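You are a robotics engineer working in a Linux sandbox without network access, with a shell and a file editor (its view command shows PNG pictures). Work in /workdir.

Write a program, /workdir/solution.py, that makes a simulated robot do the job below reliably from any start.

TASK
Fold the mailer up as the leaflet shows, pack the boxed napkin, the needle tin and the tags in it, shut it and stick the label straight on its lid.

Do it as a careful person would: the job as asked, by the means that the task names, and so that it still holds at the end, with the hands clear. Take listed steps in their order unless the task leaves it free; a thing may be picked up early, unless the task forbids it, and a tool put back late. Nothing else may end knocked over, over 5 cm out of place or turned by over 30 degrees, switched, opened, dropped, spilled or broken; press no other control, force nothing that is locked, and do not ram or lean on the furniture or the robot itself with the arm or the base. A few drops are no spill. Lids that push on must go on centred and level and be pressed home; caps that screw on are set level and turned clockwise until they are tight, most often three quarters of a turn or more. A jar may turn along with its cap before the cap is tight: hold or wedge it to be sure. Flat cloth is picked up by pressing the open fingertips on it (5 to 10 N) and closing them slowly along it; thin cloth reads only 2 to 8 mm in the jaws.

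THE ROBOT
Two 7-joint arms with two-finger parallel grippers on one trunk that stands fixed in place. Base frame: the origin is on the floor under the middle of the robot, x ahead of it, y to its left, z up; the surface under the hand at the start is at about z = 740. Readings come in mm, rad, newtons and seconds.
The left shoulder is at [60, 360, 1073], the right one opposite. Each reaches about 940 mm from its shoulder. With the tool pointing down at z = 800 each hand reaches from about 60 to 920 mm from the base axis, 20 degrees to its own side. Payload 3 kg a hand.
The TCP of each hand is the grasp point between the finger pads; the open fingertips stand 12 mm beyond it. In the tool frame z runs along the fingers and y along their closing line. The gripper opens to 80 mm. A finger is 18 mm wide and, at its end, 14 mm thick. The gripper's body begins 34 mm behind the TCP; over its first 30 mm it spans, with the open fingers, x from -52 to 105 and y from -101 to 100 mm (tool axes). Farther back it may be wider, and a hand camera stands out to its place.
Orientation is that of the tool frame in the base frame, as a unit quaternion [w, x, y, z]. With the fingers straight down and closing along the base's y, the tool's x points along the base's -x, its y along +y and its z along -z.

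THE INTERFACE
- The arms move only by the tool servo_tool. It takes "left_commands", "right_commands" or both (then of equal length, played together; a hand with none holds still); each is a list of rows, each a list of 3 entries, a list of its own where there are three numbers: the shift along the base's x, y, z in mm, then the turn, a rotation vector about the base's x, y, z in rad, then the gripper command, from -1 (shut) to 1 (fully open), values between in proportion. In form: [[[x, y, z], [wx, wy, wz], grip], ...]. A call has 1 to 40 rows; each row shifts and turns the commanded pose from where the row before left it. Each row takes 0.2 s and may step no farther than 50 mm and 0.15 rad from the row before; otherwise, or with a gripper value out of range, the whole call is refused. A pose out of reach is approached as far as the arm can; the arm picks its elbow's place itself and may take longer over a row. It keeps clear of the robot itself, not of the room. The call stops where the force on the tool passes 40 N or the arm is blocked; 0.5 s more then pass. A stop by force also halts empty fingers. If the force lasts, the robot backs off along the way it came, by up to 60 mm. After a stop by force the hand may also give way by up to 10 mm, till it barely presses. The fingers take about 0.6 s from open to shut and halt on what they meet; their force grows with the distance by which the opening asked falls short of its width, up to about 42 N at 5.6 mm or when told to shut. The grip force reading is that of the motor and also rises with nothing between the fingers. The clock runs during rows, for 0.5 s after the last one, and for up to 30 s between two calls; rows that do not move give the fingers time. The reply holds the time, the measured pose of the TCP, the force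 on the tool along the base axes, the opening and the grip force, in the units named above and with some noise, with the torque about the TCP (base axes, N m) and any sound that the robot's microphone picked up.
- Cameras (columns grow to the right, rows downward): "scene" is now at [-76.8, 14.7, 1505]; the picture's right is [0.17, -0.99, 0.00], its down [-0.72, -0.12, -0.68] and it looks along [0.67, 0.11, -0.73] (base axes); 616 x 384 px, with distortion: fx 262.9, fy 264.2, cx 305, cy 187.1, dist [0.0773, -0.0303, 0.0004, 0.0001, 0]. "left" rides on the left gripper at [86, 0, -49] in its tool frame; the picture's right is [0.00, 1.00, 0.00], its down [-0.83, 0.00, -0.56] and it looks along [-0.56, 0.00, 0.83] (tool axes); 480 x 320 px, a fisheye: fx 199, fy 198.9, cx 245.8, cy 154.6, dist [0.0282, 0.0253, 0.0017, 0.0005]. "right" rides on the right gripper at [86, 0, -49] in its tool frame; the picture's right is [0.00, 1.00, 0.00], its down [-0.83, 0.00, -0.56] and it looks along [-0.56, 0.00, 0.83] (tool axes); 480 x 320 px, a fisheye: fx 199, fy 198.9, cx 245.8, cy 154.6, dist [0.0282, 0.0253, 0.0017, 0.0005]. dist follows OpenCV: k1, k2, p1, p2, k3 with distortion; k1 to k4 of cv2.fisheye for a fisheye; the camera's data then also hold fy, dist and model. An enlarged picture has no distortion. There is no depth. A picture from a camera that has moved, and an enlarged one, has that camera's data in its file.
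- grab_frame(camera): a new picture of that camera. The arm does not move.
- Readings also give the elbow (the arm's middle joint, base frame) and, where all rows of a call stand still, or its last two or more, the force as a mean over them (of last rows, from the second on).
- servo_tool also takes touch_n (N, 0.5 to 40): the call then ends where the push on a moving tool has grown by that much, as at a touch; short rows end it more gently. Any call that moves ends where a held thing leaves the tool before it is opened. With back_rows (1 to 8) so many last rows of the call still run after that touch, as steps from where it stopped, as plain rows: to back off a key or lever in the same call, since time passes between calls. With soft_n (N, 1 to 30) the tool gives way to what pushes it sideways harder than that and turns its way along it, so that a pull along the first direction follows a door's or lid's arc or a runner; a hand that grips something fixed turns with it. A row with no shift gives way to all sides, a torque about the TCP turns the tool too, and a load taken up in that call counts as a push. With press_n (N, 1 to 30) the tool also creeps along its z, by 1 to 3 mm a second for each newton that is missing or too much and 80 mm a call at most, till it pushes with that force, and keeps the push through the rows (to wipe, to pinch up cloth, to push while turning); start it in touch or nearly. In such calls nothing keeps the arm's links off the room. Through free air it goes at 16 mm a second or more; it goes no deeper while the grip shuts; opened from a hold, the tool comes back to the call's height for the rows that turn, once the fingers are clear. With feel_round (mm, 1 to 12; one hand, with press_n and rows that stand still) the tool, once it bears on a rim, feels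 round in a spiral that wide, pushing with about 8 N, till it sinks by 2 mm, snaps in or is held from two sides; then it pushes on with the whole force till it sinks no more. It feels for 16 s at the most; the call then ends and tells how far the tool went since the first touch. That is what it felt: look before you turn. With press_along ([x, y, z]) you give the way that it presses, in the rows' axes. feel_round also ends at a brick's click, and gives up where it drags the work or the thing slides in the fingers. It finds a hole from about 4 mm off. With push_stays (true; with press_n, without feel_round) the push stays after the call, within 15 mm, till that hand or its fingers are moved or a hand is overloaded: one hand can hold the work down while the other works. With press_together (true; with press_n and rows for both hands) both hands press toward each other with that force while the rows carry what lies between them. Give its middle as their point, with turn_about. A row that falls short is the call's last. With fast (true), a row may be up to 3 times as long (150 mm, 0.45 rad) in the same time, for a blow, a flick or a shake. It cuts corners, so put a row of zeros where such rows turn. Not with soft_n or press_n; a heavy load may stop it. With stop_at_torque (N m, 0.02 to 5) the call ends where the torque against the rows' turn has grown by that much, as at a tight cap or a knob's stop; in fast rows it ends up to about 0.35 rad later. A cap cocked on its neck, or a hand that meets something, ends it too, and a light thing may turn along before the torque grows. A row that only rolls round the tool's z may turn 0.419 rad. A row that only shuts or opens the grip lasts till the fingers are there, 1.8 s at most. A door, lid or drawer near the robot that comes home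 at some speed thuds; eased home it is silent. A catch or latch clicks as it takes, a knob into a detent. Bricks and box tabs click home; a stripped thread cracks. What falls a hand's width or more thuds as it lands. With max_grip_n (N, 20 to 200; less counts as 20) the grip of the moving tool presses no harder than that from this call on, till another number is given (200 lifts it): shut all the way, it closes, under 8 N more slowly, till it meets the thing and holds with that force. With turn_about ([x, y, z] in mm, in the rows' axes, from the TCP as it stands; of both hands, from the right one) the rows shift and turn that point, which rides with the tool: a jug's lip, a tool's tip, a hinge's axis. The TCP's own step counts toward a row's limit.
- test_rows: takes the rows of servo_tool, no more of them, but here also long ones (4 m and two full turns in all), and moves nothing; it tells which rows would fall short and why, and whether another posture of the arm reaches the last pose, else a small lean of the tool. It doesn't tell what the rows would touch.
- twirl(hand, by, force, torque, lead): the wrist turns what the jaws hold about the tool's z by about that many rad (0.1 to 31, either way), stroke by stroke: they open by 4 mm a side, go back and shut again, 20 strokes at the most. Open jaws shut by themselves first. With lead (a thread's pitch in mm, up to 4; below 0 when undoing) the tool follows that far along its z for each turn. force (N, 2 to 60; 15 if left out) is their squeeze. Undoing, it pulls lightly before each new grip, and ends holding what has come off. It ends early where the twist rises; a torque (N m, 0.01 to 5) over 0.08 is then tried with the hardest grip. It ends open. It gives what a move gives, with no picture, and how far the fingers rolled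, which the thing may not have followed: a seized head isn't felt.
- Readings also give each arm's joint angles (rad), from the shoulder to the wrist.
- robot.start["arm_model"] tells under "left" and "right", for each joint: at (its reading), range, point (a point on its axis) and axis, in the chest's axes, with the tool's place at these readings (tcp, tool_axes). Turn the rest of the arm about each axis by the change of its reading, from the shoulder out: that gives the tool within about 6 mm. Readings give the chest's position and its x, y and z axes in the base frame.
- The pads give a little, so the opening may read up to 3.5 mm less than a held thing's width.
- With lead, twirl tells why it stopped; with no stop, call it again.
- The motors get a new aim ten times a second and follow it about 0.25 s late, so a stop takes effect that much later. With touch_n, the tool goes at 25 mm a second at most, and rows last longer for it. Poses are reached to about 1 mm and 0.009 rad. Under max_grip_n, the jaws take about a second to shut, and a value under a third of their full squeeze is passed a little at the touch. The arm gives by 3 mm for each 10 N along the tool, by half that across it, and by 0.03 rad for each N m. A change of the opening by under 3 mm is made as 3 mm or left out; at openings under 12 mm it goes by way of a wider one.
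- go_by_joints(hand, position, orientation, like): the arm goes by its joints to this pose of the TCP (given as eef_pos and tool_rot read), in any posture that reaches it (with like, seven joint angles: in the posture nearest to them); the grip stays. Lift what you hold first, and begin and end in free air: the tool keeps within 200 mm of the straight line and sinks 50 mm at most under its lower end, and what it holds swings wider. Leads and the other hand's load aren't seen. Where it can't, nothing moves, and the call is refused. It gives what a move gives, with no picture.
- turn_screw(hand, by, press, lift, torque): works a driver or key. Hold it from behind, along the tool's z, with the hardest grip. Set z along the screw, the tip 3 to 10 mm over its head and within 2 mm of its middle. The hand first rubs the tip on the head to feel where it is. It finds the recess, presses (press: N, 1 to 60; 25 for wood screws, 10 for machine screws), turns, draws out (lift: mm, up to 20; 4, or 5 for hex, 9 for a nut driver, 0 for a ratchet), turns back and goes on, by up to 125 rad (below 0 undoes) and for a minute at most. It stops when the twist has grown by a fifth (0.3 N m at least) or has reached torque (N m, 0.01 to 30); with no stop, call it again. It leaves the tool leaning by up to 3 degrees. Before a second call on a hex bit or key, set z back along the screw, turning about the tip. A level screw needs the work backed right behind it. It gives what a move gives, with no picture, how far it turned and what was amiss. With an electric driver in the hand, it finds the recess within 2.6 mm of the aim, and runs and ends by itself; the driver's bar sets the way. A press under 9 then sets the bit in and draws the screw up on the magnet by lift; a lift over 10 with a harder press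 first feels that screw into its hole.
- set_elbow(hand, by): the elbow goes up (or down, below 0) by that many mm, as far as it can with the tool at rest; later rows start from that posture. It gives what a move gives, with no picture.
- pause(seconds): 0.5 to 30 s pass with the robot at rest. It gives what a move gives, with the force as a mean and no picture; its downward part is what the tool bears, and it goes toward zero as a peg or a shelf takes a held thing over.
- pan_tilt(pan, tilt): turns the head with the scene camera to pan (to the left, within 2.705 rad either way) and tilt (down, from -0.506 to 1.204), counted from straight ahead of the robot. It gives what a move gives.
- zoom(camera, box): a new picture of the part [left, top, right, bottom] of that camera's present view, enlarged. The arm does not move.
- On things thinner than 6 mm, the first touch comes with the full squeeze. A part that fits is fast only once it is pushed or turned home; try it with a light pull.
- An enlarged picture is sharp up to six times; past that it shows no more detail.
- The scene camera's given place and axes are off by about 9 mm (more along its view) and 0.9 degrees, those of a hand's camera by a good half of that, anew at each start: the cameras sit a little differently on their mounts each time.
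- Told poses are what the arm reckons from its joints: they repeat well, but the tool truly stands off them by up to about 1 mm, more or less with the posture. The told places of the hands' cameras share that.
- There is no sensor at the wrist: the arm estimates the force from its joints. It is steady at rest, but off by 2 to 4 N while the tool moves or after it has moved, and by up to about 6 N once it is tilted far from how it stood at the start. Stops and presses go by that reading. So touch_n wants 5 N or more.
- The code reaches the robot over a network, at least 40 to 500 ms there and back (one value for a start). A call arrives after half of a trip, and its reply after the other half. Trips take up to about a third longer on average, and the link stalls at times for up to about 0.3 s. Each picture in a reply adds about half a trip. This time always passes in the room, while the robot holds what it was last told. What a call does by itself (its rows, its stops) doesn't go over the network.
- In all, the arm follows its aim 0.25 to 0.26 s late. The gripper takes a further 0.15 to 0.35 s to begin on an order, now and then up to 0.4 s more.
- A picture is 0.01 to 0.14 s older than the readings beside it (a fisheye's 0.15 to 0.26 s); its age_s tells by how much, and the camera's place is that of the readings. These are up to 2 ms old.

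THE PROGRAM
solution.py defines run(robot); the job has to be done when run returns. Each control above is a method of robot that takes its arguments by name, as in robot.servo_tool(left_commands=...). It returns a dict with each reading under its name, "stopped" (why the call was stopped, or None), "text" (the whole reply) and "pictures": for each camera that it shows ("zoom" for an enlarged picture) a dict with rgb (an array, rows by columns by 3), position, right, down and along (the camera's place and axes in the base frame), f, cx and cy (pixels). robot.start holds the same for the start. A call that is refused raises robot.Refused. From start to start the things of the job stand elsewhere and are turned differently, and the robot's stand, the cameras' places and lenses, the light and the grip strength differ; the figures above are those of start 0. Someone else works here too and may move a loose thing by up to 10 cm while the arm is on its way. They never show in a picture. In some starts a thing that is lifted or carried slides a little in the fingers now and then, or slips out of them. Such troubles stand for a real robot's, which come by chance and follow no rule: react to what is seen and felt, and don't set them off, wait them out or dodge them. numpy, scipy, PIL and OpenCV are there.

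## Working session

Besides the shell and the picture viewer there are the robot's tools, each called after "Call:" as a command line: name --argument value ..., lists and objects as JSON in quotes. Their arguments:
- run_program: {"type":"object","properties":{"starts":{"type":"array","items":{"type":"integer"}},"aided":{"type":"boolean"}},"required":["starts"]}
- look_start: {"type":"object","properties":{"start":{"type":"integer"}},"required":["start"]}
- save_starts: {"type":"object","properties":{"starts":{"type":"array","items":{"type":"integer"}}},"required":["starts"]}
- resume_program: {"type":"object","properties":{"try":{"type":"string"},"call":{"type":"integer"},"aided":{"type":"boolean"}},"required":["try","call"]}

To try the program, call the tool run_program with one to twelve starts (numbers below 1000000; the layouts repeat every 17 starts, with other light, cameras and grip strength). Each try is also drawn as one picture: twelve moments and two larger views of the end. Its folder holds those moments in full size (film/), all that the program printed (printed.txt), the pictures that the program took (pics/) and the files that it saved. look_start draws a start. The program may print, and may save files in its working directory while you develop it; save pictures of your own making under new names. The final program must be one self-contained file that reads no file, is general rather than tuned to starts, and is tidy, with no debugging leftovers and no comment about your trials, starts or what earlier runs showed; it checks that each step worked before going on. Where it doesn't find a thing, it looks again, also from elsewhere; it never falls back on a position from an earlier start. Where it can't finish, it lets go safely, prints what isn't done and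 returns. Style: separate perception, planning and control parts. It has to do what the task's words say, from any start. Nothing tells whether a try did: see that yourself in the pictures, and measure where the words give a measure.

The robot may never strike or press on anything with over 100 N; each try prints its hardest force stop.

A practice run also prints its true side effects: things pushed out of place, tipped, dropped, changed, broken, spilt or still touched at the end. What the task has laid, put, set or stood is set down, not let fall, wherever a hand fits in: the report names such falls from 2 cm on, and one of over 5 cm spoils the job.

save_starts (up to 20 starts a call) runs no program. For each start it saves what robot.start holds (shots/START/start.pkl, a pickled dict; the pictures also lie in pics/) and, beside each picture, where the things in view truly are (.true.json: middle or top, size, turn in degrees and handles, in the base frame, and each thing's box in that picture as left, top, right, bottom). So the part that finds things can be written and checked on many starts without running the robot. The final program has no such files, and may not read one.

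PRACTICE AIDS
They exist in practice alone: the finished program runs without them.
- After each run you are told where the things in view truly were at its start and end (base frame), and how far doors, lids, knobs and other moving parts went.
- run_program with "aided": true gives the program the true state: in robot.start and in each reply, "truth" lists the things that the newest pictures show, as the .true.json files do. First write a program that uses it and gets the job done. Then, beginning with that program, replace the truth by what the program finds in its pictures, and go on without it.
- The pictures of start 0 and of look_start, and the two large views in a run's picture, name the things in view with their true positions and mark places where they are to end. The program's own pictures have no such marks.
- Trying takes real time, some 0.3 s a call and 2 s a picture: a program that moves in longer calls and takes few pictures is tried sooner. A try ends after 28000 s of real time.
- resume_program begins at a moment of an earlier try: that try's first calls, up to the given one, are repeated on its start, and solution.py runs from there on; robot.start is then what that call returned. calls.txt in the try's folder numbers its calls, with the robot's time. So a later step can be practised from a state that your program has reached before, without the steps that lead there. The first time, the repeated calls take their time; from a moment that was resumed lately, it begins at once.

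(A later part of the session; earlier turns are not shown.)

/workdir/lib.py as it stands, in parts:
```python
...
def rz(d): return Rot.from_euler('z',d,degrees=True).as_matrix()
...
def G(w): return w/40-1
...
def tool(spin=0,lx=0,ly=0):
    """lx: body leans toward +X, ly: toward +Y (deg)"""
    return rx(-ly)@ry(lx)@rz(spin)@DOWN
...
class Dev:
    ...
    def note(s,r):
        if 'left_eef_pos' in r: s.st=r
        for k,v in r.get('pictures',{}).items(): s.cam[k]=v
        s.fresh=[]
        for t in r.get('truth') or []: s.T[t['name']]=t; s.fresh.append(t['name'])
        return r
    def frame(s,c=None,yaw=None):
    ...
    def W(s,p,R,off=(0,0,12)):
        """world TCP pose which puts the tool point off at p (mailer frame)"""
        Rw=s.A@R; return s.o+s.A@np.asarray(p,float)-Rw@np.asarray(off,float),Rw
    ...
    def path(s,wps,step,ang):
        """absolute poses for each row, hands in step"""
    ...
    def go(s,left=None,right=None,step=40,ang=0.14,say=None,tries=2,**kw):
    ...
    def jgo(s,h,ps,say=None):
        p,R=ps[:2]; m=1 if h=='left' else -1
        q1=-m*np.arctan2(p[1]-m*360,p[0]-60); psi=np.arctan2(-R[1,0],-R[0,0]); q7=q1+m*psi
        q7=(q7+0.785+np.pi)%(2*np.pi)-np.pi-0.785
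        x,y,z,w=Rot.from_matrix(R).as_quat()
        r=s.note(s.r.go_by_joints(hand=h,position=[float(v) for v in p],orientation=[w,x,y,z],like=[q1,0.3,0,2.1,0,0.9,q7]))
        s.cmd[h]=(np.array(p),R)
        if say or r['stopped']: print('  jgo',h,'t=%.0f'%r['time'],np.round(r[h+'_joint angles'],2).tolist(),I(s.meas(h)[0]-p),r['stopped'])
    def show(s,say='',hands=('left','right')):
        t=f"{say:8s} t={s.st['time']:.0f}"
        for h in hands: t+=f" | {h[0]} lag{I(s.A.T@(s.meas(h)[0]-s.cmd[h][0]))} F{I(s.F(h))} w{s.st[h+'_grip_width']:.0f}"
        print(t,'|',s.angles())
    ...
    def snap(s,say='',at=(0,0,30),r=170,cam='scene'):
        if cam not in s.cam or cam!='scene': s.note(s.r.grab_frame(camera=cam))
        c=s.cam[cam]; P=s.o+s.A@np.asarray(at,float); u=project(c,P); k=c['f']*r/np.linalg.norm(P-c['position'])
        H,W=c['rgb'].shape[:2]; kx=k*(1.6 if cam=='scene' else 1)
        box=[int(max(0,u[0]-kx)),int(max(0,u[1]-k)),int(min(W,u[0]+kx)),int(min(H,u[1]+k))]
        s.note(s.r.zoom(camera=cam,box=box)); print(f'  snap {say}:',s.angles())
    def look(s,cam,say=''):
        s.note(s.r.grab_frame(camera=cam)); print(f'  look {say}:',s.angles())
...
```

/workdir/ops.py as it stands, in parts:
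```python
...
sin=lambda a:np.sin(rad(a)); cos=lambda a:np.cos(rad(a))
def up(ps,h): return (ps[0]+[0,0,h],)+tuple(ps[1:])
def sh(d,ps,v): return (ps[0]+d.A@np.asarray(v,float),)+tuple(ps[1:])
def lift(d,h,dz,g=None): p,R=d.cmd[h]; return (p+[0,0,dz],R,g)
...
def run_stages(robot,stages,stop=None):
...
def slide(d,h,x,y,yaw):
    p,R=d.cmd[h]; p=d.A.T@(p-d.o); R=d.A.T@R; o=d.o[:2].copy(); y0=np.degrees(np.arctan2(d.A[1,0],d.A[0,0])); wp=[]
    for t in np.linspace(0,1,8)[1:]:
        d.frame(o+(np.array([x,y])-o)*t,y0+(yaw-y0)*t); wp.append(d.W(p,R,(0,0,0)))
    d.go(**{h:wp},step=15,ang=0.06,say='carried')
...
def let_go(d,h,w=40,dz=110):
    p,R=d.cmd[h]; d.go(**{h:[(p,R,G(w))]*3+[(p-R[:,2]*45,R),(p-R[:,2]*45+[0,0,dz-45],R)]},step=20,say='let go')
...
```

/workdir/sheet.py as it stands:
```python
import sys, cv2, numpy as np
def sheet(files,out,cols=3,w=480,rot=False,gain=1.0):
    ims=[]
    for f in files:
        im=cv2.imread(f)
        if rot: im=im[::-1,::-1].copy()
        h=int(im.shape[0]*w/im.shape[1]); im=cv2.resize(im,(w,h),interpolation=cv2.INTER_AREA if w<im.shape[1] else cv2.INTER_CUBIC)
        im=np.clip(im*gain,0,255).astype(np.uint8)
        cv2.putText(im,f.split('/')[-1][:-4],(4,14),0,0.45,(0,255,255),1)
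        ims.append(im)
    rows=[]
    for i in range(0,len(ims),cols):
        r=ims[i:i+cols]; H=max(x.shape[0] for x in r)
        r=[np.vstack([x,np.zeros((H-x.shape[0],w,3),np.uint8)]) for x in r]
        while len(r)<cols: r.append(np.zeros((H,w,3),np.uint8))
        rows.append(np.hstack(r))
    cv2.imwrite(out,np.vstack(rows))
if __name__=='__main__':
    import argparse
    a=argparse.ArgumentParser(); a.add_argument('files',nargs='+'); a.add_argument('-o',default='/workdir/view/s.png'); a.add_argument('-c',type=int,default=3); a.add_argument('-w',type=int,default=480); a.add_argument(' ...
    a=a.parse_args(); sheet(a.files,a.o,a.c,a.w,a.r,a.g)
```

```bash
cd /workdir; cat >> ops.py <<'EOF'

def park(d):
    d.go(left=lift(d,'left',60),right=lift(d,'right',60))
    d.jgo('left',(np.array([480,420,1000.]),rz(-90)@tool(0)))
def bframe(d):
    b=d.T['label feeder']; A=rz(b['yaw']); d.frame(np.array(b['centre'])-A@[0,96,0],b['yaw'])
def peek(d):
    park(d); bframe(d)
    d.jgo('right',d.W([0,-40,170],tool(0)),1); d.look('right'); d.snap(at=(0,40,60),r=110,cam='right')
    d.jgo('right',d.W([70,40,130],tool(90)),1); d.look('right'); d.snap(at=(0,60,60),r=110,cam='right')
    d.snap(at=(0,30,40),r=110)
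    for n in ('label','label feeder','boxed napkin'): print(d.T[n])
EOF
cat > solution.py <<'EOF'
import sys; sys.path.insert(0,'/workdir')
from ops import *
def run(robot):
    run_stages(robot,[('lock_l',None),('peek',peek)])
EOF
```

```text
(no output)
```

Call:
resume_program --try "067_start13" --call 229 --aided true

```text
start 13: the program ran to its end; ended at 719 s after 14 calls; force stops 0; side effects: none; picture: runs/068_start13/film.png
truly, at the start (base frame, mm): mailer middle [556.0, 215.0, 741.0], turned -70.0 degrees; boxed napkin middle [547.0, -271.0, 754.0], turned -108.0 degrees; mailer inside top [559.0, 216.0, 743.0], turned -70.0 degrees; needle tin middle [488.0, -198.0, 754.0], turned -115.0 degrees; tags middle [455.0, -288.0, 754.0], turned -106.0 degrees; label middle [636.0, -304.0, 821.0], turned -110.0 degrees; label feeder middle [679.0, -319.0, 783.0], turned -110.0 degrees; mailer back wall middle [635.0, 243.0, 741.0], turned to -0.0 degrees (shut 90.0, open 0.0); order board middle [589.0, -286.0, 743.0], turned -110.0 degrees; mailer right outer wall middle [596.0, 101.0, 741.0], turned to -0.0 degrees (shut 90.0, open 0.0); mailer front wall middle [477.0, 186.0, 741.0], turned to 0.0 degrees (shut 90.0, open 0.0); mailer right back ear middle [669.0, 141.0, 741.0], turned to 0.0 degrees (shut 90.0, open 0.0); mailer right front ear middle [514.0, 86.0, 741.0], turned to -0.0 degrees (shut 90.0, open 0.0); mailer right wall top middle [608.0, 67.0, 741.0], turned to -0.0 degrees (shut 90.0, open 0.0); mailer right inner wall middle [620.0, 34.0, 741.0], turned to -0.0 degrees (shut 90.0, open 0.0); mailer left outer wall middle [515.0, 329.0, 741.0], turned to -0.0 degrees (shut 90.0, open 0.0)
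truly, at the end (base frame, mm): mailer middle [503.0, 216.0, 741.0], turned -90.0 degrees; boxed napkin middle [547.0, -271.0, 754.0], turned -108.0 degrees; mailer inside top [507.0, 216.0, 743.0], turned -90.0 degrees; needle tin middle [488.0, -198.0, 754.0], turned -115.0 degrees; tags middle [455.0, -288.0, 754.0], turned -106.0 degrees; label middle [636.0, -304.0, 821.0], turned -110.0 degrees; label feeder middle [679.0, -319.0, 783.0], turned -110.0 degrees; order board middle [589.0, -286.0, 743.0], turned -110.0 degrees; mailer left wall top middle [502.0, 301.0, 806.0], turned to 93.0 degrees (shut 90.0, open 0.0); mailer left lid wing middle [604.0, 294.0, 831.0], turned to 89.2 degrees (shut 90.0, open 0.0); mailer left outer wall middle [502.0, 304.0, 774.0], turned to 89.6 degrees (shut 90.0, open 0.0); mailer left front ear middle [474.0, 301.0, 772.0], turned to 89.5 degrees (shut 90.0, open 0.0); mailer left inner wall middle [502.0, 297.0, 775.0], turned to 86.4 degrees (shut 90.0, open 0.0); mailer left back ear middle [532.0, 301.0, 773.0], turned to 89.4 degrees (shut 90.0, open 0.0); mailer front wall middle [452.0, 216.0, 774.0], turned to 90.6 degrees (shut 90.0, open 0.0); mailer lid middle [605.0, 217.0, 807.0], turned to -88.3 degrees (shut 90.0, open 0.0)
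truly, parts that move: mailer back wall turns from 90 (shut) to 0 (open) degrees: -0 at the start, -0 to 89.2 on the way, 89.2 at the end; mailer right outer wall turns from 90 (shut) to 0 (open) degrees: -0 at the start, -0 to 89.7 on the way, 89.7 at the end; mailer front wall turns from 90 (shut) to 0 (open) degrees: 0 at the start, 0 to 90.8 on the way, 90.6 at the end; mailer right back ear turns from 90 (shut) to 0 (open) degrees: 0 at the start, 0 to 0 on the way, 0 at the end; mailer right front ear turns from 90 (shut) to 0 (open) degrees: -0 at the start, -0 to 89.5 on the way, 89.5 at the end; mailer right wall top turns from 90 (shut) to 0 (open) degrees: -0 at the start, -0 to 78.8 on the way, 77.9 at the end; mailer right inner wall turns from 90 (shut) to 0 (open) degrees: -0 at the start, -0 to 101.4 on the way, 101.4 at the end; mailer left outer wall turns from 90 (shut) to 0 (open) degrees: -0 at the start, -0 to 90.4 on the way, 89.6 at the end
  jgo right t=709 [0.1, 0.09, 0.08, 2.39, -0.01, 0.66, 0.53] (0,0,0) None
  look : F=91 Lid=-88 lI=86 lO=90 lT=93 lW=89 lbe=89 lfe=90 M(-443,-252,1) y-90 t0
  snap : F=91 Lid=-88 lI=86 lO=90 lT=93 lW=89 lbe=89 lfe=90 M(-443,-252,1) y-90 t0
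  jgo right t=714 [-0.23, 0.28, 0.22, 2.25, -0.1, 0.62, -1.16] (0,0,0) None
  look : F=91 Lid=-88 lI=86 lO=90 lT=93 lW=89 lbe=89 lfe=90 M(-443,-252,1) y-90 t0
  snap : F=91 Lid=-88 lI=86 lO=90 lT=93 lW=89 lbe=89 lfe=90 M(-443,-252,1) y-90 t0
  snap : F=91 Lid=-88 lI=86 lO=90 lT=93 lW=89 lbe=89 lfe=90 M(-443,-252,1) y-90 t0
{'name': 'label', 'centre': [636.0, -304.0, 821.0], 'size': [50.0, 75.0, 0.0], 'yaw': -110.0, 'tilt': 0, 'foot_top_z': [820.0, 822.0]}
{'name': 'label feeder', 'centre': [679.0, -319.0, 783.0], 'size': [120.0, 118.0, 75.0], 'yaw': -110.0, 'tilt': 0, 'foot_top_z': [746.0, 821.0]}
{'name': 'boxed napkin', 'centre': [547.0, -271.0, 754.0], 'size': [120.0, 50.0, 16.0], 'yaw': -108.0, 'tilt': 0, 'foot_top_z': [746.0, 762.0]}
== mark peek t=718.6 F=91 Lid=-88 lI=86 lO=90 lT=93 lW=89 lbe=89 lfe=90 M(-443,-252,1) y-90 t0
  snap : F=91 Lid=-88 lI=86 lO=90 lT=93 lW=89 lbe=89 lfe=90 M(-443,-252,1) y-90 t0
```

```bash
cd /workdir; ls runs/068_start13/pics; python3 sheet.py $(ls runs/068_start13/pics/*.png | head -6) -w 600 -c 3 -g 1.3
```

```text
297_right.json
297_right.png
298_right.json
298_right.png
299_zoom.json
299_zoom.png
301_right.json
301_right.png
302_right.json
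302_right.png
303_zoom.json
303_zoom.png
304_scene.json
304_scene.png
305_zoom.json
305_zoom.png
307_zoom.json
307_zoom.png
```

View /workdir/view/s.png

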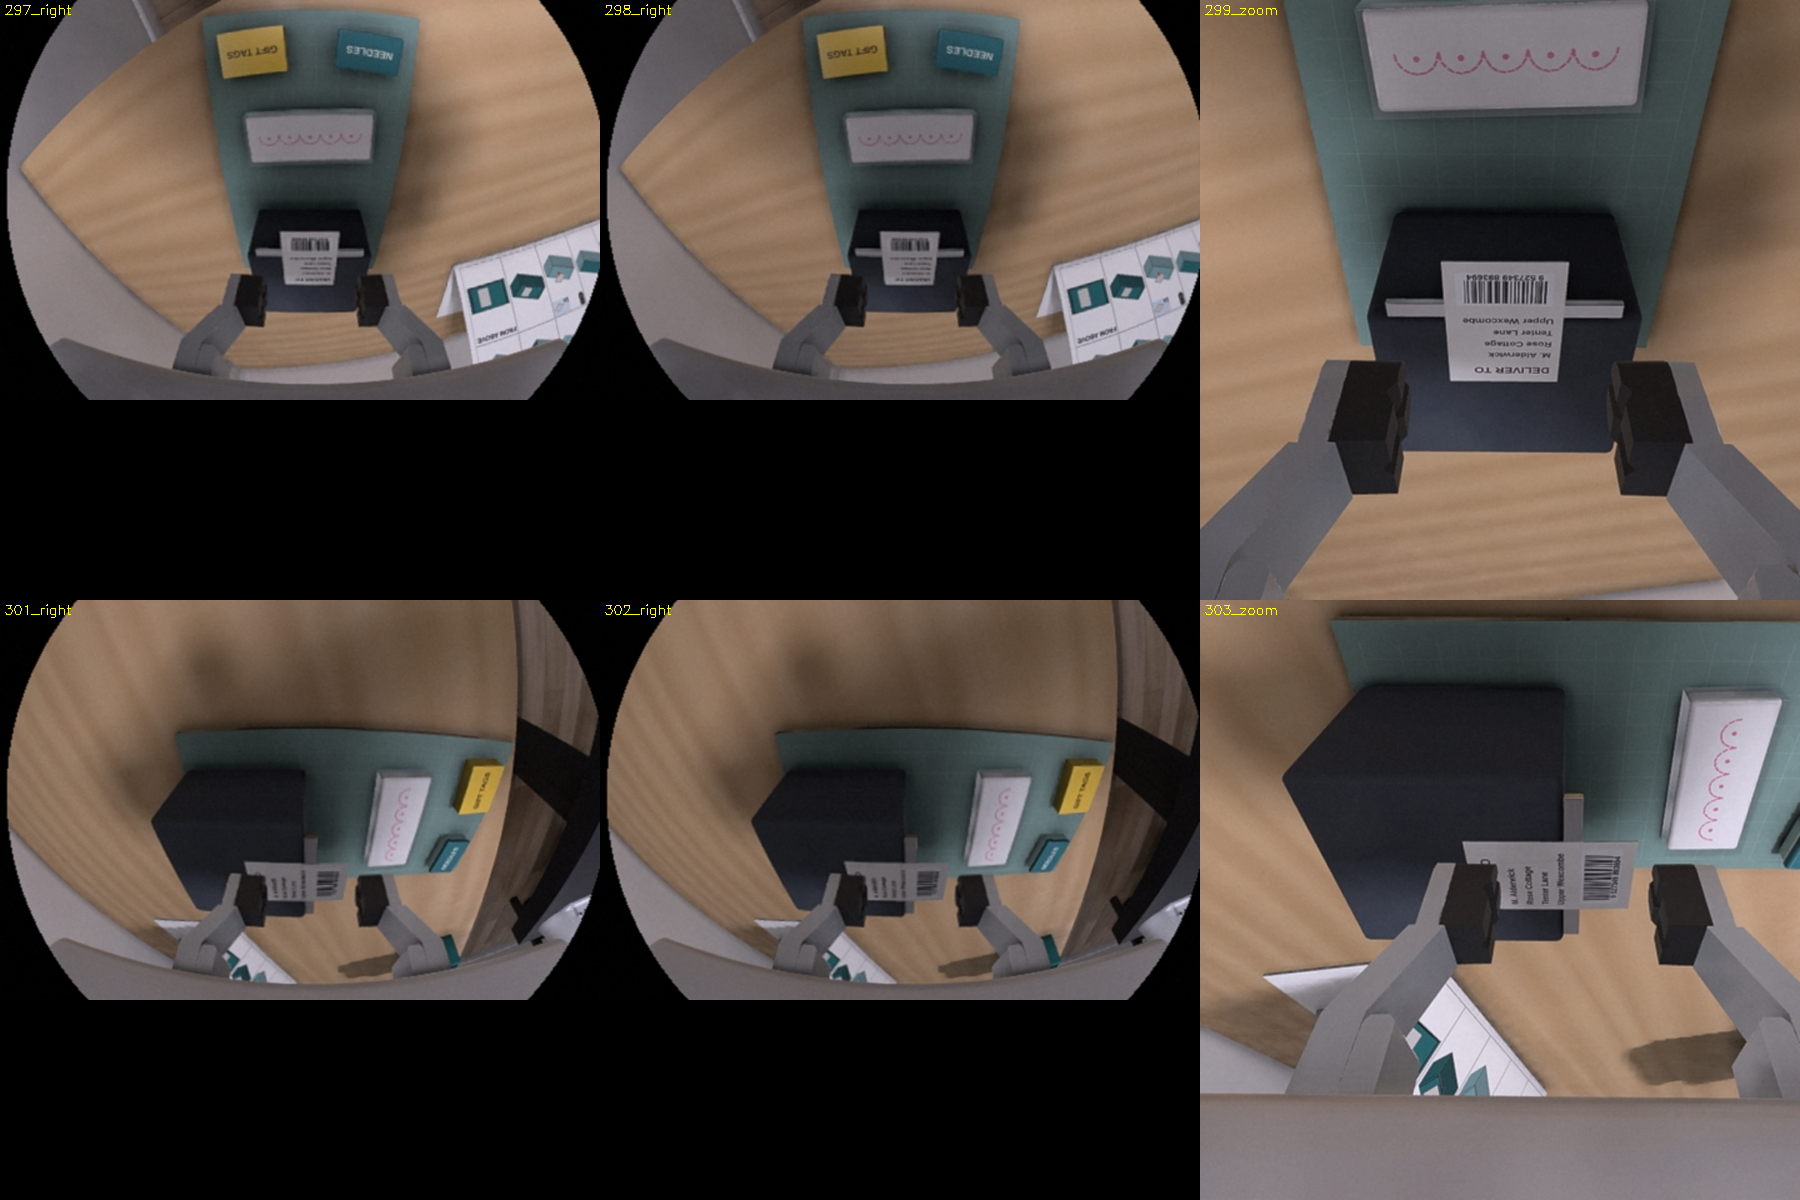

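```bash
cd /workdir; cat >> ops.py <<'EOF'
def iframe(d,n):
    b=d.T[n]; d.frame(b['centre'],b['yaw'])
def q7(h,ps):
    p,R=ps[:2]; m=1 if h=='left' else -1
    q=-m*np.arctan2(p[1]-m*360,p[0]-60)+m*np.arctan2(-R[1,0],-R[0,0]); return (q+0.785+np.pi)%(2*np.pi)-np.pi
def reposition(d):
    d.go(left=lift(d,'left',60),right=lift(d,'right',60)); d.jgo('right',(np.array([480,-100,1000.]),rz(-90)@tool(0)))
    d.note(d.r.grab_frame(camera='scene')); d.frame(); P=lambda z,w:d.W([-85,-10,z],tool(0))+(G(w),)
    d.jgo('left',P(160,40)); d.go(left=[P(160,40),P(50,40)]); d.go(left=[P(50,0)]*4,say='pinch')
    slide(d,'left',540,200,-90); let_go(d,'left',36,130)
    d.jgo('left',(np.array([480,460,1000.]),rz(-90)@tool(0)))
    d.note(d.r.grab_frame(camera='scene')); d.frame()
def shove(d):
    iframe(d,'boxed napkin'); sg=1; P=lambda x,z:d.W([sg*x,0,z],tool(0,0,-12))+(G(0),)
    d.jgo('right',P(-84,130),1); d.go(right=[P(-84,130),P(-84,10)],step=25); d.go(right=[P(6,10)],step=6,say='shoved'); d.go(right=[P(0,10),P(0,130)])
    d.look('right'); print(d.T['boxed napkin'])
def put(d,n,s,X,z):
    iframe(d,n); w=d.T[n]['size'][1]
    sp=min((90,-90),key=lambda a:abs(q7('right',d.W([s,0,0],tool(a))))) if not s else 90*np.sign(s)
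    P=lambda z,w:d.W([s,0,z],tool(sp))+(G(w),)
    d.jgo('right',P(130,w+20),1); d.go(right=[P(130,w+20),P(12,w+20)],step=25); d.go(right=[P(12,0)]*4,say='grip'); d.go(right=P(130,0),step=25,say='lifted')
    d.frame(); P=lambda z,w:d.W([X+s*np.sign(sp),0,z],tool(90))+(G(w),)
    d.jgo('right',P(130,0),1); d.go(right=[P(z+10,0)],step=20); d.go(right=[P(z,0)],step=3,say='down'); d.go(right=[P(z,w+10)]*3+[P(130,w+10)],step=25,say='out')
    d.look('right'); print(d.T[n])
def pack(d):
    put(d,'boxed napkin',20,0,24); put(d,'needle tin',0,-30,26); put(d,'tags',0,30,26)
EOF
cat > solution.py <<'EOF'
import sys; sys.path.insert(0,'/workdir')
from ops import *
def run(robot):
    run_stages(robot,[('lock_l',None),('repos',reposition),('shove',shove),('pack',pack)])
EOF
```

```text
(no output)
```

Call:
resume_program --try "067_start13" --call 229 --aided true

```text
start 13: the program ran to its end; ended at 772 s after 35 calls; force stops 3, the hardest at 61 N; side effects: mailer front is still touched; mailer back is still touched; mailer lid is still touched; picture: runs/069_start13/film.png
truly, at the start (base frame, mm): mailer middle [556.0, 215.0, 741.0], turned -70.0 degrees; boxed napkin middle [547.0, -271.0, 754.0], turned -108.0 degrees; mailer inside top [559.0, 216.0, 743.0], turned -70.0 degrees; needle tin middle [488.0, -198.0, 754.0], turned -115.0 degrees; tags middle [455.0, -288.0, 754.0], turned -106.0 degrees; label middle [636.0, -304.0, 821.0], turned -110.0 degrees; label feeder middle [679.0, -319.0, 783.0], turned -110.0 degrees; mailer back wall middle [635.0, 243.0, 741.0], turned to -0.0 degrees (shut 90.0, open 0.0); order board middle [589.0, -286.0, 743.0], turned -110.0 degrees; mailer right outer wall middle [596.0, 101.0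, 741.0], turned to -0.0 degrees (shut 90.0, open 0.0); mailer front wall middle [477.0, 186.0, 741.0], turned to 0.0 degrees (shut 90.0, open 0.0); mailer right back ear middle [669.0, 141.0, 741.0], turned to 0.0 degrees (shut 90.0, open 0.0); mailer right front ear middle [514.0, 86.0, 741.0], turned to -0.0 degrees (shut 90.0, open 0.0); mailer right wall top middle [608.0, 67.0, 741.0], turned to -0.0 degrees (shut 90.0, open 0.0); mailer right inner wall middle [620.0, 34.0, 741.0], turned to -0.0 degrees (shut 90.0, open 0.0); mailer left outer wall middle [515.0, 329.0, 741.0], turned to -0.0 degrees (shut 90.0, open 0.0)
truly, at the end (base frame, mm): mailer middle [499.0, -181.0, 763.0], turned -114.0 degrees; boxed napkin middle [499.0, -181.0, 773.0], turned -114.0 degrees; tags middle [455.0, -288.0, 754.0], turned -106.0 degrees; mailer back wall middle [546.0, -202.0, 796.0], turned to 88.5 degrees (shut 90.0, open 0.0); mailer front wall middle [451.0, -159.0, 796.0], turned to 89.1 degrees (shut 90.0, open 0.0); mailer right inner wall middle [465.0, -255.0, 798.0], turned to 103.3 degrees (shut 90.0, open 0.0); mailer right outer wall middle [462.0, -261.0, 796.0], turned to 89.7 degrees (shut 90.0, open 0.0); mailer right front ear middle [437.0, -246.0, 795.0], turned to 89.5 degrees (shut 90.0, open 0.0); mailer right wall top middle [464.0, -258.0, 829.0], turned to 75.9 degrees (shut 90.0, open 0.0); mailer left inner wall middle [532.0, -107.0, 797.0], turned to 89.6 degrees (shut 90.0, open 0.0); mailer left outer wall middle [535.0, -100.0, 796.0], turned to 89.6 degrees (shut 90.0, open 0.0); mailer left back ear middle [561.0, -115.0, 795.0], turned to 89.4 degrees (shut 90.0, open 0.0); mailer left front ear middle [507.0, -91.0, 795.0],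 turned to 89.4 degrees (shut 90.0, open 0.0); mailer left wall top middle [534.0, -103.0, 828.0], turned to 89.7 degrees (shut 90.0, open 0.0); mailer lid middle [593.0, -223.0, 826.0], turned to -90.9 degrees (shut 90.0, open 0.0); mailer right lid wing middle [563.0, -291.0, 850.0], turned to 96.7 degrees (shut 90.0, open 0.0)
truly, parts that move: mailer back wall turns from 90 (shut) to 0 (open) degrees: -0 at the start, -0 to 89.3 on the way, 88.5 at the end; mailer right outer wall turns from 90 (shut) to 0 (open) degrees: -0 at the start, -0 to 89.7 on the way, 89.7 at the end; mailer front wall turns from 90 (shut) to 0 (open) degrees: 0 at the start, 0 to 90.6 on the way, 89.1 at the end; mailer right back ear turns from 90 (shut) to 0 (open) degrees: 0 at the start, 0 to 0 on the way, 0 at the end; mailer right front ear turns from 90 (shut) to 0 (open) degrees: -0 at the start, -0 to 89.5 on the way, 89.5 at the end; mailer right wall top turns from 90 (shut) to 0 (open) degrees: -0 at the start, -0 to 77.9 on the way, 75.9 at the end; mailer right inner wall turns from 90 (shut) to 0 (open) degrees: -0 at the start, -0 to 103.3 on the way, 103.3 at the end; mailer left outer wall turns from 90 (shut) to 0 (open) degrees: -0 at the start, -0 to 89.6 on the way, 89.6 at the end
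pinch    t=714 | l lag(0,0,0) F(1,-2,-1) w9 | B=89 F=91 Lid=-88 lI=87 lO=90 lT=93 lW=89 lfe=90 rI=101 rT=78 M(1,0,2) y-90 t0
carried  t=716 | l lag(0,0,0) F(-1,0,0) w9 | B=89 F=91 Lid=-88 lI=87 lO=90 lT=93 lW=89 lfe=90 rI=101 rT=78 M(1,0,2) y-90 t0
let go   t=719 | l lag(0,0,-1) F(-1,-1,-2) w36 | B=89 F=91 Lid=-88 Tuck=67 lI=88 lO=90 lT=92 lW=89 lfe=90 rT=78 M(1,0,1) y-90 t0
== mark repos t=723.3 lI=88 lO=90 lT=92 lW=89 lfe=90 rI=101 rO=90 rT=78 rW=97 M(0,0,1) y-90 t0
  jgo right t=725 [0.02, 0.25, 0.29, 2.36, -0.48, 0.41, 1.03] (0,0,0) None
shoved   t=732 | r lag(0,-1,1) F(-2,-1,1) w0 | B=89 F=91 Lid=-88 lI=88 lO=90 lT=92 lW=89 lfe=90 M(-445,-152,1) y-90 t0
  look : B=89 F=91 Lid=-88 Tuck=67 lI=88 lO=90 lT=92 lW=89 M(-445,-152,1) y-90 t0
{'name': 'boxed napkin', 'centre': [522.0, -346.0, 754.0], 'size': [120.0, 50.0, 16.0], 'yaw': -108.0, 'tilt': 0, 'foot_top_z': [746.0, 762.0]}
== mark shove t=735.4 B=89 F=91 Lid=-88 Tuck=67 lI=88 lO=90 lT=92 lW=89 M(-445,-152,1) y-90 t0
  jgo right t=739 [-0.06, 0.08, 0.04, 2.55, 0.0, 0.52, -1.27] (0,0,0) None
grip     t=744 | r lag(0,0,0) F(-3,0,2) w49 | B=89 F=91 Lid=-88 Tuck=67 lI=88 lO=90 lT=92 lW=89 M(-524,-151,1) y-90 t0
lifted   t=746 | r lag(0,0,0) F(-2,0,-1) w49 | B=89 F=91 Lid=-88 Tuck=67 lI=88 lO=90 lT=92 lW=89 M(-524,-151,1) y-90 t0
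  jgo right t=749 [0.85, 0.74, -0.01, 1.46, 0.01, 0.93, -0.73] (-1,0,0) None
down     t=753 | r lag(-1,1,0) F(-2,1,1) w49 | B=89 F=90 Lid=-88 lI=88 lO=90 lT=92 rI=101 rO=90 rT=78 rW=97 M(0,0,1) y-90 t0
out      t=756 | r lag(1,0,0) F(-2,-1,0) w58 | B=86 F=86 Lid=-88 lI=88 lO=90 lT=91 rI=102 rO=90 rT=78 rW=97 M(1,-1,107) y-90 t0
  look : B=86 F=86 lI=88 lO=90 lT=91 lbe=89 lfe=89 rI=102 rO=90 rT=78 M(1,-1,107) y-90 t0
{'name': 'boxed napkin', 'centre': [540.0, 198.0, 857.0], 'size': [120.0, 50.0, 16.0], 'yaw': -90.0, 'tilt': 0, 'foot_top_z': [848.0, 865.0]}
  jgo right t=759 [0.37, 0.08, -0.01, 2.54, 0.01, 0.52, -0.78] (0,0,0) None
    ! ['stopped in row 6 (right hand): the force on the tool passed its limit at 40 N ']
    ! ['stopped in row 2 (right hand): the force on the tool passed its limit at 61 N ']
    ! ['stopped in row 2 (right hand): the force on the tool passed its limit at 40 N ']
ABORT    t=771 | l lag(0,0,0) F(1,0,1) w36 | r lag(0,0,0) F(-1,-1,7) w52 | B=88 F=89 lI=90 lO=90 lT=90 lbe=89 lfe=89 rI=103 rO=90 rT=76 M(-20,2,23) y-114 t0
  snap : B=88 F=89 lI=90 lO=90 lbe=89 lfe=89 rI=103 rO=90 rT=76 rfe=90 M(-20,3,23) y-114 t0
```

```bash
cd /workdir; python3 - <<'EOF'
s=open('ops.py').read()
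s=s.replace("d.go(right=[P(z,w+10)]*3+[P(130,w+10)],step=25,say='out')","d.go(right=[P(z,w+4.5)]*4,say='open'); d.go(right=[P(z,w-12)]*3+[P(130,w-12)] if w>45 else [P(130,w+4.5)],step=25,say='out')")
open('ops.py','w').write(s)
EOF
cat >> ops.py <<'EOF'
def lid_poses(W,X):
    H=np.array([X,51.5,66.5])
    def rim(a,R,lean,edge,w=44):
        """fingertip corner at polar angle a (0 = straight back, 90 = up) about the hinge; edge +1: the front corner"""
        return W(H+R*np.array([0,cos(a),sin(a)]),tool(0,0,lean),(8.7*edge,0,12))+(G(w),)
    def on_tuck(th,tau,r,lean,off=0,w=44):
        u=lambda a:np.array([0,-cos(a),sin(a)]); n=lambda a:np.array([0,sin(a),cos(a)])
        return W(H+99.9*u(th)+r*u(th-tau)+(1.5+off)*n(th-tau),tool(0,0,lean),(-8.7,0,12))+(G(w),)
    return rim,on_tuck
def raise_lid(d):
    d.note(d.r.grab_frame(camera='scene')); d.frame(); rim,on=lid_poses(d.W,-25)
    H=d.W([89.7,0,68],tool(90,35,0),(-1,0,12))+(G(66),)
    d.jgo('right',up(H,90),1); d.jgo('left',up(rim(12,140,45,1),90),1)
    d.go(right=[up(H,90),up(H,8)],left=[up(rim(12,140,45,1),90),rim(12,140,45,1)],step=20)
    d.go(right=[H,sh(d,H,(1,0,-7))],step=1.5,say='hold')
    d.go(left=[rim(6,125,45,1),rim(6,112,45,1)],step=4,say='near')
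    for a0,a1 in ((6,30),(30,60),(60,90),(90,120),(120,140)):
        d.go(left=[rim(a,np.interp(a,[0,90,140],[110,108,112]),np.interp(a,[20,130],[45,-5]),np.interp(a,[70,110],[1,-1])) for a in np.linspace(a0,a1,6)[1:]],step=7,ang=0.06); d.show(str(a1))
EOF
cat > solution.py <<'EOF'
import sys; sys.path.insert(0,'/workdir')
from ops import *
def run(robot):
    run_stages(robot,[('lock_l',None),('repos',reposition),('shove',shove),('pack',pack),('raise',raise_lid)])
EOF
grep pause runs/069_start13/calls.txt | tail -3
```

```text
229 700.0 s pause
240 723.3 s pause
246 735.4 s pause
```

Call:
resume_program --try "069_start13" --call 246 --aided true

```text
start 13: the program ran to its end; ended at 798 s after 30 calls; force stops 3, the hardest at 40 N; side effects: om tags is still touched; picture: runs/070_start13/film.png
truly, at the start (base frame, mm): mailer middle [556.0, 215.0, 741.0], turned -70.0 degrees; boxed napkin middle [547.0, -271.0, 754.0], turned -108.0 degrees; mailer inside top [559.0, 216.0, 743.0], turned -70.0 degrees; needle tin middle [488.0, -198.0, 754.0], turned -115.0 degrees; tags middle [455.0, -288.0, 754.0], turned -106.0 degrees; label middle [636.0, -304.0, 821.0], turned -110.0 degrees; label feeder middle [679.0, -319.0, 783.0], turned -110.0 degrees; mailer back wall middle [635.0, 243.0, 741.0], turned to -0.0 degrees (shut 90.0, open 0.0); order board middle [589.0, -286.0, 743.0], turned -110.0 degrees; mailer right outer wall middle [596.0, 101.0, 741.0], turned to -0.0 degrees (shut 90.0, open 0.0); mailer front wall middle [477.0, 186.0, 741.0], turned to 0.0 degrees (shut 90.0, open 0.0); mailer right back ear middle [669.0, 141.0, 741.0], turned to 0.0 degrees (shut 90.0, open 0.0); mailer right front ear middle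 [514.0, 86.0, 741.0], turned to -0.0 degrees (shut 90.0, open 0.0); mailer right wall top middle [608.0, 67.0, 741.0], turned to -0.0 degrees (shut 90.0, open 0.0); mailer right inner wall middle [620.0, 34.0, 741.0], turned to -0.0 degrees (shut 90.0, open 0.0); mailer left outer wall middle [515.0, 329.0, 741.0], turned to -0.0 degrees (shut 90.0, open 0.0)
truly, at the end (base frame, mm): mailer middle [539.0, 199.0, 741.0], turned -90.0 degrees; boxed napkin middle [540.0, 199.0, 751.0], turned -90.0 degrees; mailer inside top [543.0, 199.0, 743.0], turned -90.0 degrees; needle tin middle [539.0, 229.0, 767.0], turned -91.0 degrees; tags middle [511.0, -305.0, 754.0], turned -110.0 degrees; label middle [636.0, -304.0, 821.0], turned -110.0 degrees; order board middle [589.0, -286.0, 743.0], turned -110.0 degrees; label feeder middle [679.0, -319.0, 783.0], turned -110.0 degrees; mailer left wall top middle [539.0, 284.0, 806.0], turned to 91.0 degrees (shut 90.0, open 0.0); mailer left outer wall middle [539.0, 287.0, 774.0], turned to 89.6 degrees (shut 90.0, open 0.0); mailer left inner wall middle [539.0, 280.0, 775.0], turned to 88.4 degrees (shut 90.0, open 0.0); mailer left lid wing middle [641.0, 276.0, 832.0], turned to 89.2 degrees (shut 90.0, open 0.0); mailer front wall middle [487.0, 199.0, 774.0], turned to 89.1 degrees (shut 90.0, open 0.0); mailer lid middle [642.0, 199.0, 808.0], turned to -87.3 degrees (shut 90.0, open 0.0); mailer back wall middle [592.0, 199.0, 774.0], turned to 88.9 degrees (shut 90.0, open 0.0); mailer tuck flap middle [703.0, 199.0, 836.0], turned to 66.5 degrees (shut 90.0, open 0.0)
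truly, parts that move: mailer back wall turns from 90 (shut) to 0 (open) degrees: -0 at the start, -0 to 89.3 on the way, 88.9 at the end; mailer right outer wall turns from 90 (shut) to 0 (open) degrees: -0 at the start, -0 to 89.7 on the way, 89.7 at the end; mailer front wall turns from 90 (shut) to 0 (open) degrees: 0 at the start, 0 to 90.6 on the way, 89.1 at the end; mailer right back ear turns from 90 (shut) to 0 (open) degrees: 0 at the start, 0 to 0 on the way, 0 at the end; mailer right front ear turns from 90 (shut) to 0 (open) degrees: -0 at the start, -0 to -0 on the way, -0 at the end; mailer right wall top turns from 90 (shut) to 0 (open) degrees: -0 at the start, -0 to 77.9 on the way, 77.3 at the end; mailer right inner wall turns from 90 (shut) to 0 (open) degrees: -0 at the start, -0 to 101.9 on the way, 101.9 at the end; mailer left outer wall turns from 90 (shut) to 0 (open) degrees: -0 at the start, -0 to 89.6 on the way, 89.6 at the end
) None
grip     t=744 | r lag(0,0,0) F(-2,0,1) w49 | B=89 F=91 Lid=-88 lI=88 lO=90 lT=92 lW=89 lfe=90 M(-524,-151,1) y-90 t0
lifted   t=746 | r lag(0,0,0) F(-2,0,-1) w49 | B=89 F=91 Lid=-88 lI=88 lO=90 lT=92 lW=89 lfe=90 M(-524,-151,1) y-90 t0
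  jgo right t=749 [0.86, 0.74, -0.02, 1.46, 0.01, 0.94, -0.73] (0,0,0) None
down     t=752 | r lag(0,0,0) F(-2,1,0) w49 | B=89 F=91 Lid=-88 lI=88 lO=90 lT=92 lfe=90 rI=101 rO=90 rT=78 M(0,-1,1) y-90 t0
open     t=754 | r lag(0,0,0) F(-2,1,1) w54 | B=88 F=88 Lid=-87 lI=88 lO=90 lT=91 lfe=89 rI=102 rO=90 rT=78 M(0,-1,2) y-90 t0
out      t=757 | r lag(0,0,0) F(-2,-1,0) w38 | B=89 F=89 Lid=-87 lI=88 lT=91 lW=89 rI=102 rO=90 rT=77 rW=97 M(0,-1,1) y-90 t0
  look : B=89 F=89 Lid=-87 lI=88 lT=91 lW=89 rI=102 rO=90 rT=77 rW=97 M(0,-1,1) y-90 t0
{'name': 'boxed napkin', 'centre': [540.0, 199.0, 751.0], 'size': [120.0, 50.0, 16.0], 'yaw': -90.0, 'tilt': 0, 'foot_top_z': [743.0, 759.0]}
  jgo right t=761 [0.38, 0.08, -0.02, 2.54, 0.01, 0.52, -0.78] (0,0,0) None
grip     t=765 | r lag(0,0,0) F(-1,-2,1) w32 | lI=88 lO=90 lT=91 lW=89 lbe=89 lfe=89 rO=90 rT=77 M(-381,-122,1) y-90 t0
lifted   t=767 | r lag(0,0,0) F(-1,0,0) w32 | lI=88 lO=90 lT=91 lW=89 lbe=89 lfe=89 rO=90 rT=77 M(-381,-122,1) y-90 t0
  jgo right t=771 [0.87, 0.89, 0.03, 1.2, -0.03, 1.05, -0.67] (0,0,0) None
down     t=774 | r lag(0,0,0) F(-2,0,1) w32 | B=89 F=89 Lid=-87 lI=88 lO=90 lT=91 lbe=89 lfe=89 rI=102 rO=90 M(0,0,1) y-90 t0
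open     t=776 | r lag(0,0,0) F(-2,0,1) w37 | B=89 F=89 Lid=-87 lI=88 lO=90 lT=91 lbe=89 lfe=89 rI=102 rO=90 M(0,0,1) y-90 t0
out      t=778 | r lag(0,0,0) F(-3,1,1) w37 | B=89 F=89 Lid=-87 lI=88 lO=90 lT=91 lW=89 lbe=89 lfe=89 rT=77 M(0,0,1) y-90 t0
  look : B=89 F=89 Lid=-87 lI=88 lO=90 lT=91 lW=89 lbe=89 lfe=89 rT=77 M(0,0,1) y-90 t0
{'name': 'needle tin', 'centre': [539.0, 229.0, 767.0], 'size': [55.0, 33.0, 16.0], 'yaw': -91.0, 'tilt': 0, 'foot_top_z': [759.0, 775.0]}
  jgo right t=782 [0.3, -0.06, -0.12, 2.72, -0.0, 0.48, -1.11] (0,0,0) None
    ! ['stopped in row 6 (right hand): the force on the tool passed its limit at 40 N ']
    ! ['stopped in row 2 (right hand): the force on the tool passed its limit at 40 N ']
    ! ['stopped in row 2 (right hand): the force on the tool passed its limit at 40 N ']
ABORT    t=797 | l lag(0,0,0) F(2,-1,1) w36 | r lag(0,0,0) F(0,-3,5) w58 | F=89 Lid=-87 lI=88 lO=90 lT=91 lW=89 lbe=89 lfe=89 M(-491,-53,1) y-90 t0
  snap : B=89 F=89 Lid=-87 lI=88 lO=90 lT=91 lW=89 lbe=89 lfe=89 M(-491,-53,1) y-90 t0
```

```bash
cd /workdir; python3 - <<'EOF'
s=open('ops.py').read()
s=s.replace("d.jgo('right',P(130,w+20),1); d.go(right=[P(130,w+20),P(12,w+20)],step=25);","d.jgo('right',P(130,w+20),1); print(d.T[n]['centre'])\n    for zz in (90,60,35):\n        d.go(right=P(zz,w+20)); d.look('right'); print(zz,d.T[n]['centre']); iframe(d,n)\n    d.go(right=[P(35,w+20),P(12,w+20)],step=25);")
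s=s.replace("def pack(d):\n    put(d,'boxed napkin',20,0,24); put(d,'needle tin',0,-30,26); put(d,'tags',0,30,26)","def pack(d):\n    put(d,'boxed napkin',20,0,24); put(d,'needle tin',0,-30,26); put(d,'tags',0,30,26)")
s=s.replace("    d.look('right'); print(d.T[n])\ndef pack","    d.note(d.r.grab_frame(camera='right')); print(d.T[n]['centre'])\ndef pack").replace("d.go(right=P(zz,w+20)); d.look('right');","d.go(right=P(zz,w+20)); d.note(d.r.grab_frame(camera='right'));")
s=s.replace(",say='grip')",")").replace(",say='lifted')",")").replace("step=3,say='down'); d.go(right=[P(z,w+4.5)]*4,say='open')","step=3); d.go(right=[P(z,w+4.5)]*4)")
open('ops.py','w').write(s)
EOF
```

```text
(no output)
```

Call:
resume_program --try "069_start13" --call 246 --aided true

```text
start 13: the program crashed; ended at 819 s after 52 calls; force stops 0; side effects: none; picture: runs/071_start13/film.png
truly, at the start (base frame, mm): mailer middle [556.0, 215.0, 741.0], turned -70.0 degrees; boxed napkin middle [547.0, -271.0, 754.0], turned -108.0 degrees; mailer inside top [559.0, 216.0, 743.0], turned -70.0 degrees; needle tin middle [488.0, -198.0, 754.0], turned -115.0 degrees; tags middle [455.0, -288.0, 754.0], turned -106.0 degrees; label middle [636.0, -304.0, 821.0], turned -110.0 degrees; label feeder middle [679.0, -319.0, 783.0], turned -110.0 degrees; mailer back wall middle [635.0, 243.0, 741.0], turned to -0.0 degrees (shut 90.0, open 0.0); order board middle [589.0, -286.0, 743.0], turned -110.0 degrees; mailer right outer wall middle [596.0, 101.0, 741.0], turned to -0.0 degrees (shut 90.0, open 0.0); mailer front wall middle [477.0, 186.0, 741.0], turned to 0.0 degrees (shut 90.0, open 0.0); mailer right back ear middle [669.0, 141.0, 741.0], turned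 to 0.0 degrees (shut 90.0, open 0.0); mailer right front ear middle [514.0, 86.0, 741.0], turned to -0.0 degrees (shut 90.0, open 0.0); mailer right wall top middle [608.0, 67.0, 741.0], turned to -0.0 degrees (shut 90.0, open 0.0); mailer right inner wall middle [620.0, 34.0, 741.0], turned to -0.0 degrees (shut 90.0, open 0.0); mailer left outer wall middle [515.0, 329.0, 741.0], turned to -0.0 degrees (shut 90.0, open 0.0)
truly, at the end (base frame, mm): mailer middle [540.0, 199.0, 741.0], turned -90.0 degrees; boxed napkin middle [540.0, 199.0, 751.0], turned -90.0 degrees; mailer inside top [544.0, 199.0, 743.0], turned -90.0 degrees; needle tin middle [540.0, 229.0, 767.0], turned -90.0 degrees; tags middle [540.0, 168.0, 767.0], turned -90.0 degrees; label middle [550.0, -278.0, 746.0], turned 78.0 degrees; mailer right wall top middle [540.0, 114.0, 807.0], turned to 77.3 degrees (shut 90.0, open 0.0); mailer right lid wing middle [642.0, 125.0, 832.0], turned to 96.7 degrees (shut 90.0, open 0.0); mailer right inner wall middle [540.0, 118.0, 776.0], turned to 101.9 degrees (shut 90.0, open 0.0); mailer right outer wall middle [540.0, 111.0, 774.0], turned to 89.7 degrees (shut 90.0, open 0.0); mailer lid middle [643.0, 199.0, 808.0], turned to -87.3 degrees (shut 90.0, open 0.0); mailer back wall middle [592.0, 199.0, 774.0], turned to 88.9 degrees (shut 90.0, open 0.0); mailer front wall middle [488.0, 199.0, 774.0], turned to 89.1 degrees (shut 90.0, open 0.0); mailer tuck flap middle [703.0, 199.0, 836.0], turned to 66.6 degrees (shut 90.0, open 0.0); mailer left wall top middle [540.0, 284.0, 806.0], turned to 91.0 degrees (shut 90.0, open 0.0); mailer left lid wing middle [642.0, 276.0, 832.0], turned to 89.2 degrees (shut 90.0, open 0.0)
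truly, parts that move: mailer back wall turns from 90 (shut) to 0 (open) degrees: -0 at the start, -0 to 89.3 on the way, 88.9 at the end; mailer right outer wall turns from 90 (shut) to 0 (open) degrees: -0 at the start, -0 to 89.7 on the way, 89.7 at the end; mailer front wall turns from 90 (shut) to 0 (open) degrees: 0 at the start, 0 to 90.6 on the way, 89.1 at the end; mailer right back ear turns from 90 (shut) to 0 (open) degrees: 0 at the start, 0 to 0 on the way, 0 at the end; mailer right front ear turns from 90 (shut) to 0 (open) degrees: -0 at the start, -0 to -0 on the way, -0 at the end; mailer right wall top turns from 90 (shut) to 0 (open) degrees: -0 at the start, -0 to 77.9 on the way, 77.3 at the end; mailer right inner wall turns from 90 (shut) to 0 (open) degrees: -0 at the start, -0 to 101.9 on the way, 101.9 at the end; mailer left outer wall turns from 90 (shut) to 0 (open) degrees: -0 at the start, -0 to 89.6 on the way, 89.6 at the end
 t=754 [0.85, 0.74, -0.01, 1.46, 0.01, 0.94, -0.73] (0,0,0) None
out      t=763 | r lag(0,0,1) F(-1,0,1) w38 | B=89 F=89 Lid=-87 lI=88 lO=90 lT=91 lW=89 rI=102 rO=90 rT=77 rW=97 M(0,0,1) y-90 t0
[540.0, 199.0, 751.0]
  jgo right t=766 [0.41, 0.08, -0.05, 2.55, 0.0, 0.52, -0.77] (-1,0,0) None
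[488.0, -198.0, 754.0]
90 [488.0, -198.0, 754.0]
60 [488.0, -198.0, 754.0]
35 [488.0, -198.0, 754.0]
  jgo right t=780 [0.86, 0.88, 0.04, 1.21, -0.04, 1.04, -0.67] (0,0,0) None
out      t=788 | r lag(0,0,0) F(-1,0,0) w37 | B=89 F=89 Lid=-87 lI=88 lO=90 lT=91 lW=89 rI=102 rO=90 rT=77 rW=97 M(0,0,1) y-90 t0
[540.0, 229.0, 767.0]
  jgo right t=792 [0.26, -0.06, -0.09, 2.72, -0.0, 0.48, -1.11] (0,0,0) None
[455.0, -288.0, 754.0]
90 [455.0, -288.0, 754.0]
60 [510.0, -304.0, 754.0]
35 [510.0, -304.0, 754.0]
  jgo right t=806 [0.83, 0.72, 0.0, 1.5, 0.0, 0.92, -0.74] (0,0,0) None
out      t=813 | r lag(1,0,0) F(-1,0,0) w42 | B=89 F=89 Lid=-87 lI=88 lT=91 lW=89 rI=102 rO=90 rT=77 rW=97 M(0,0,1) y-90 t0
[540.0, 168.0, 767.0]
== mark pack t=815.4 B=89 F=89 Lid=-87 lI=88 lO=90 lT=91 lW=89 rI=102 rO=90 rT=77 rW=97 M(0,0,1) y-90 t0
  jgo right t=818 [0.17, 0.53, 0.6, 2.02, 0.6, 0.34, -1.46] (0,-1,1) None
Traceback (most recent call last):
  File "solution.py", line 4, in run
    run_stages(robot,[('lock_l',None),('repos',reposition),('shove',shove),('pack',pack),('raise',raise_lid)])
    ~~~~~~~~~~^^^^^^^^^^^^^^^^^^^^^^^^^^^^^^^^^^^^^^^^^^^^^^^^^^^^^^^^^^^^^^^^^^^^^^^^^^^^^^^^^^^^^^^^^^^^^^^^
  File "/workdir/ops.py", line 40, in run_stages
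    f(d); d.mark(n)
    ~^^^
  File "/workdir/ops.py", line 239, in raise_lid
    d.jgo('right',up(H,90),1); d.jgo('left',up(rim(12,140,45,1),90),1)
                               ~~~~~^^^^^^^^^^^^^^^^^^^^^^^^^^^^^^^^^^
  File "/workdir/lib.py", line 128, in jgo
    r=s.note(s.r.go_by_joints(hand=h,position=[float(v) for v in p],orientation=[w,x,y,z],like=[q1,0.3,0,2.1,0,0.9,q7]))
             ~~~~~~~~~~~~~~~~^^^^^^^^^^^^^^^^^^^^^^^^^^^^^^^^^^^^^^^^^^^^^^^^^^^^^^^^^^^^^^^^^^^^^^^^^^^^^^^^^^^^^^^^^^
Refused: it found no way there; nothing moved
```

```bash
cd /workdir; python3 - <<'EOF'
s=open('ops.py').read()
a=s.index('def raise_lid(d):')
s=s[:a]+'''def raise_lid(d):
    d.note(d.r.grab_frame(camera='scene')); d.frame(); rim,on=lid_poses(d.W,-25)
    H=d.W([89.7,0,68],tool(90,35,0),(-1,0,12))+(G(66),)
    d.jgo('right',up(H,90)); d.jgo('left',up(rim(16,150,0,1),90))
    d.go(right=[up(H,90),up(H,8)],left=[up(rim(16,150,0,1),90),rim(16,150,0,1)],step=20)
    d.go(right=[H,sh(d,H,(1,0,-7))],step=1.5,say='hold')
    d.go(left=[rim(18,125,0,1),rim(23,106,0,1)],step=4,say='near')
    for a0,a1 in ((23,45),(45,70),(70,95),(95,120),(120,140)):
        d.go(left=[rim(a,np.interp(a,[23,90,140],[106,104,100]),np.interp(a,[100,160],[0,-15]),np.interp(a,[75,115],[1,-1])) for a in np.linspace(a0,a1,6)[1:]],step=7,ang=0.06); d.show(str(a1))
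def enter(d):
    rim,on=lid_poses(d.W,-25)
    for a,R,l in ((150,96,-12),(160,94,-15),(165,94,-15),(170,94,-15),(175,95,-15)):
        d.go(left=rim(a,R,l,-1),step=3,ang=0.06); d.show(str(a))
'''
# label-safe pick for the prototype: grip along the length when the flank would reach the label
s=s.replace("    d.go(right=[P(35,w+20),P(12,w+20)],step=25);","    d.go(right=[P(35,w+20),P(12,w+20)],step=25);")
s+='''def put_long(d,n,z):
    iframe(d,n); w=55; sp=min((0,180),key=lambda a:abs(q7('right',d.W([0,0,0],tool(a)))))
    P=lambda z,w:d.W([0,0,z],tool(sp))+(G(w),)
    d.jgo('right',P(130,w+20))
    for zz in (90,60,35): d.go(right=P(zz,w+20)); d.note(d.r.grab_frame(camera='right')); print(zz,d.T[n]['centre'],d.T['label']['centre']); iframe(d,n)
    d.go(right=[P(35,w+20),P(12,w+20)],step=25); d.go(right=[P(12,0)]*4); d.go(right=P(130,0),step=25)
    d.frame(); P=lambda z,w:d.W([0,0,z],tool(0))+(G(w),)
    d.jgo('right',P(130,0)); d.go(right=[P(z+10,0)],step=20); d.go(right=[P(z,0)],step=3); d.go(right=[P(z,w+8)]*4+[P(130,w+8)],step=25,say='out')
def pack(d):
    put(d,'boxed napkin',20,0,24); put(d,'needle tin',0,0,26); put_long(d,'tags',42)
'''
s=s.replace("print(zz,d.T[n]['centre']); iframe","iframe").replace("P(130,w+20),1); print(d.T[n]['centre'])","P(130,w+20))").replace("d.jgo('right',P(130,0),1)","d.jgo('right',P(130,0))")
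open('ops.py','w').write(s)
EOF
sed -i "s/('raise',raise_lid)/('raise',raise_lid),('enter',enter)/" solution.py
```

```text
(no output)
```

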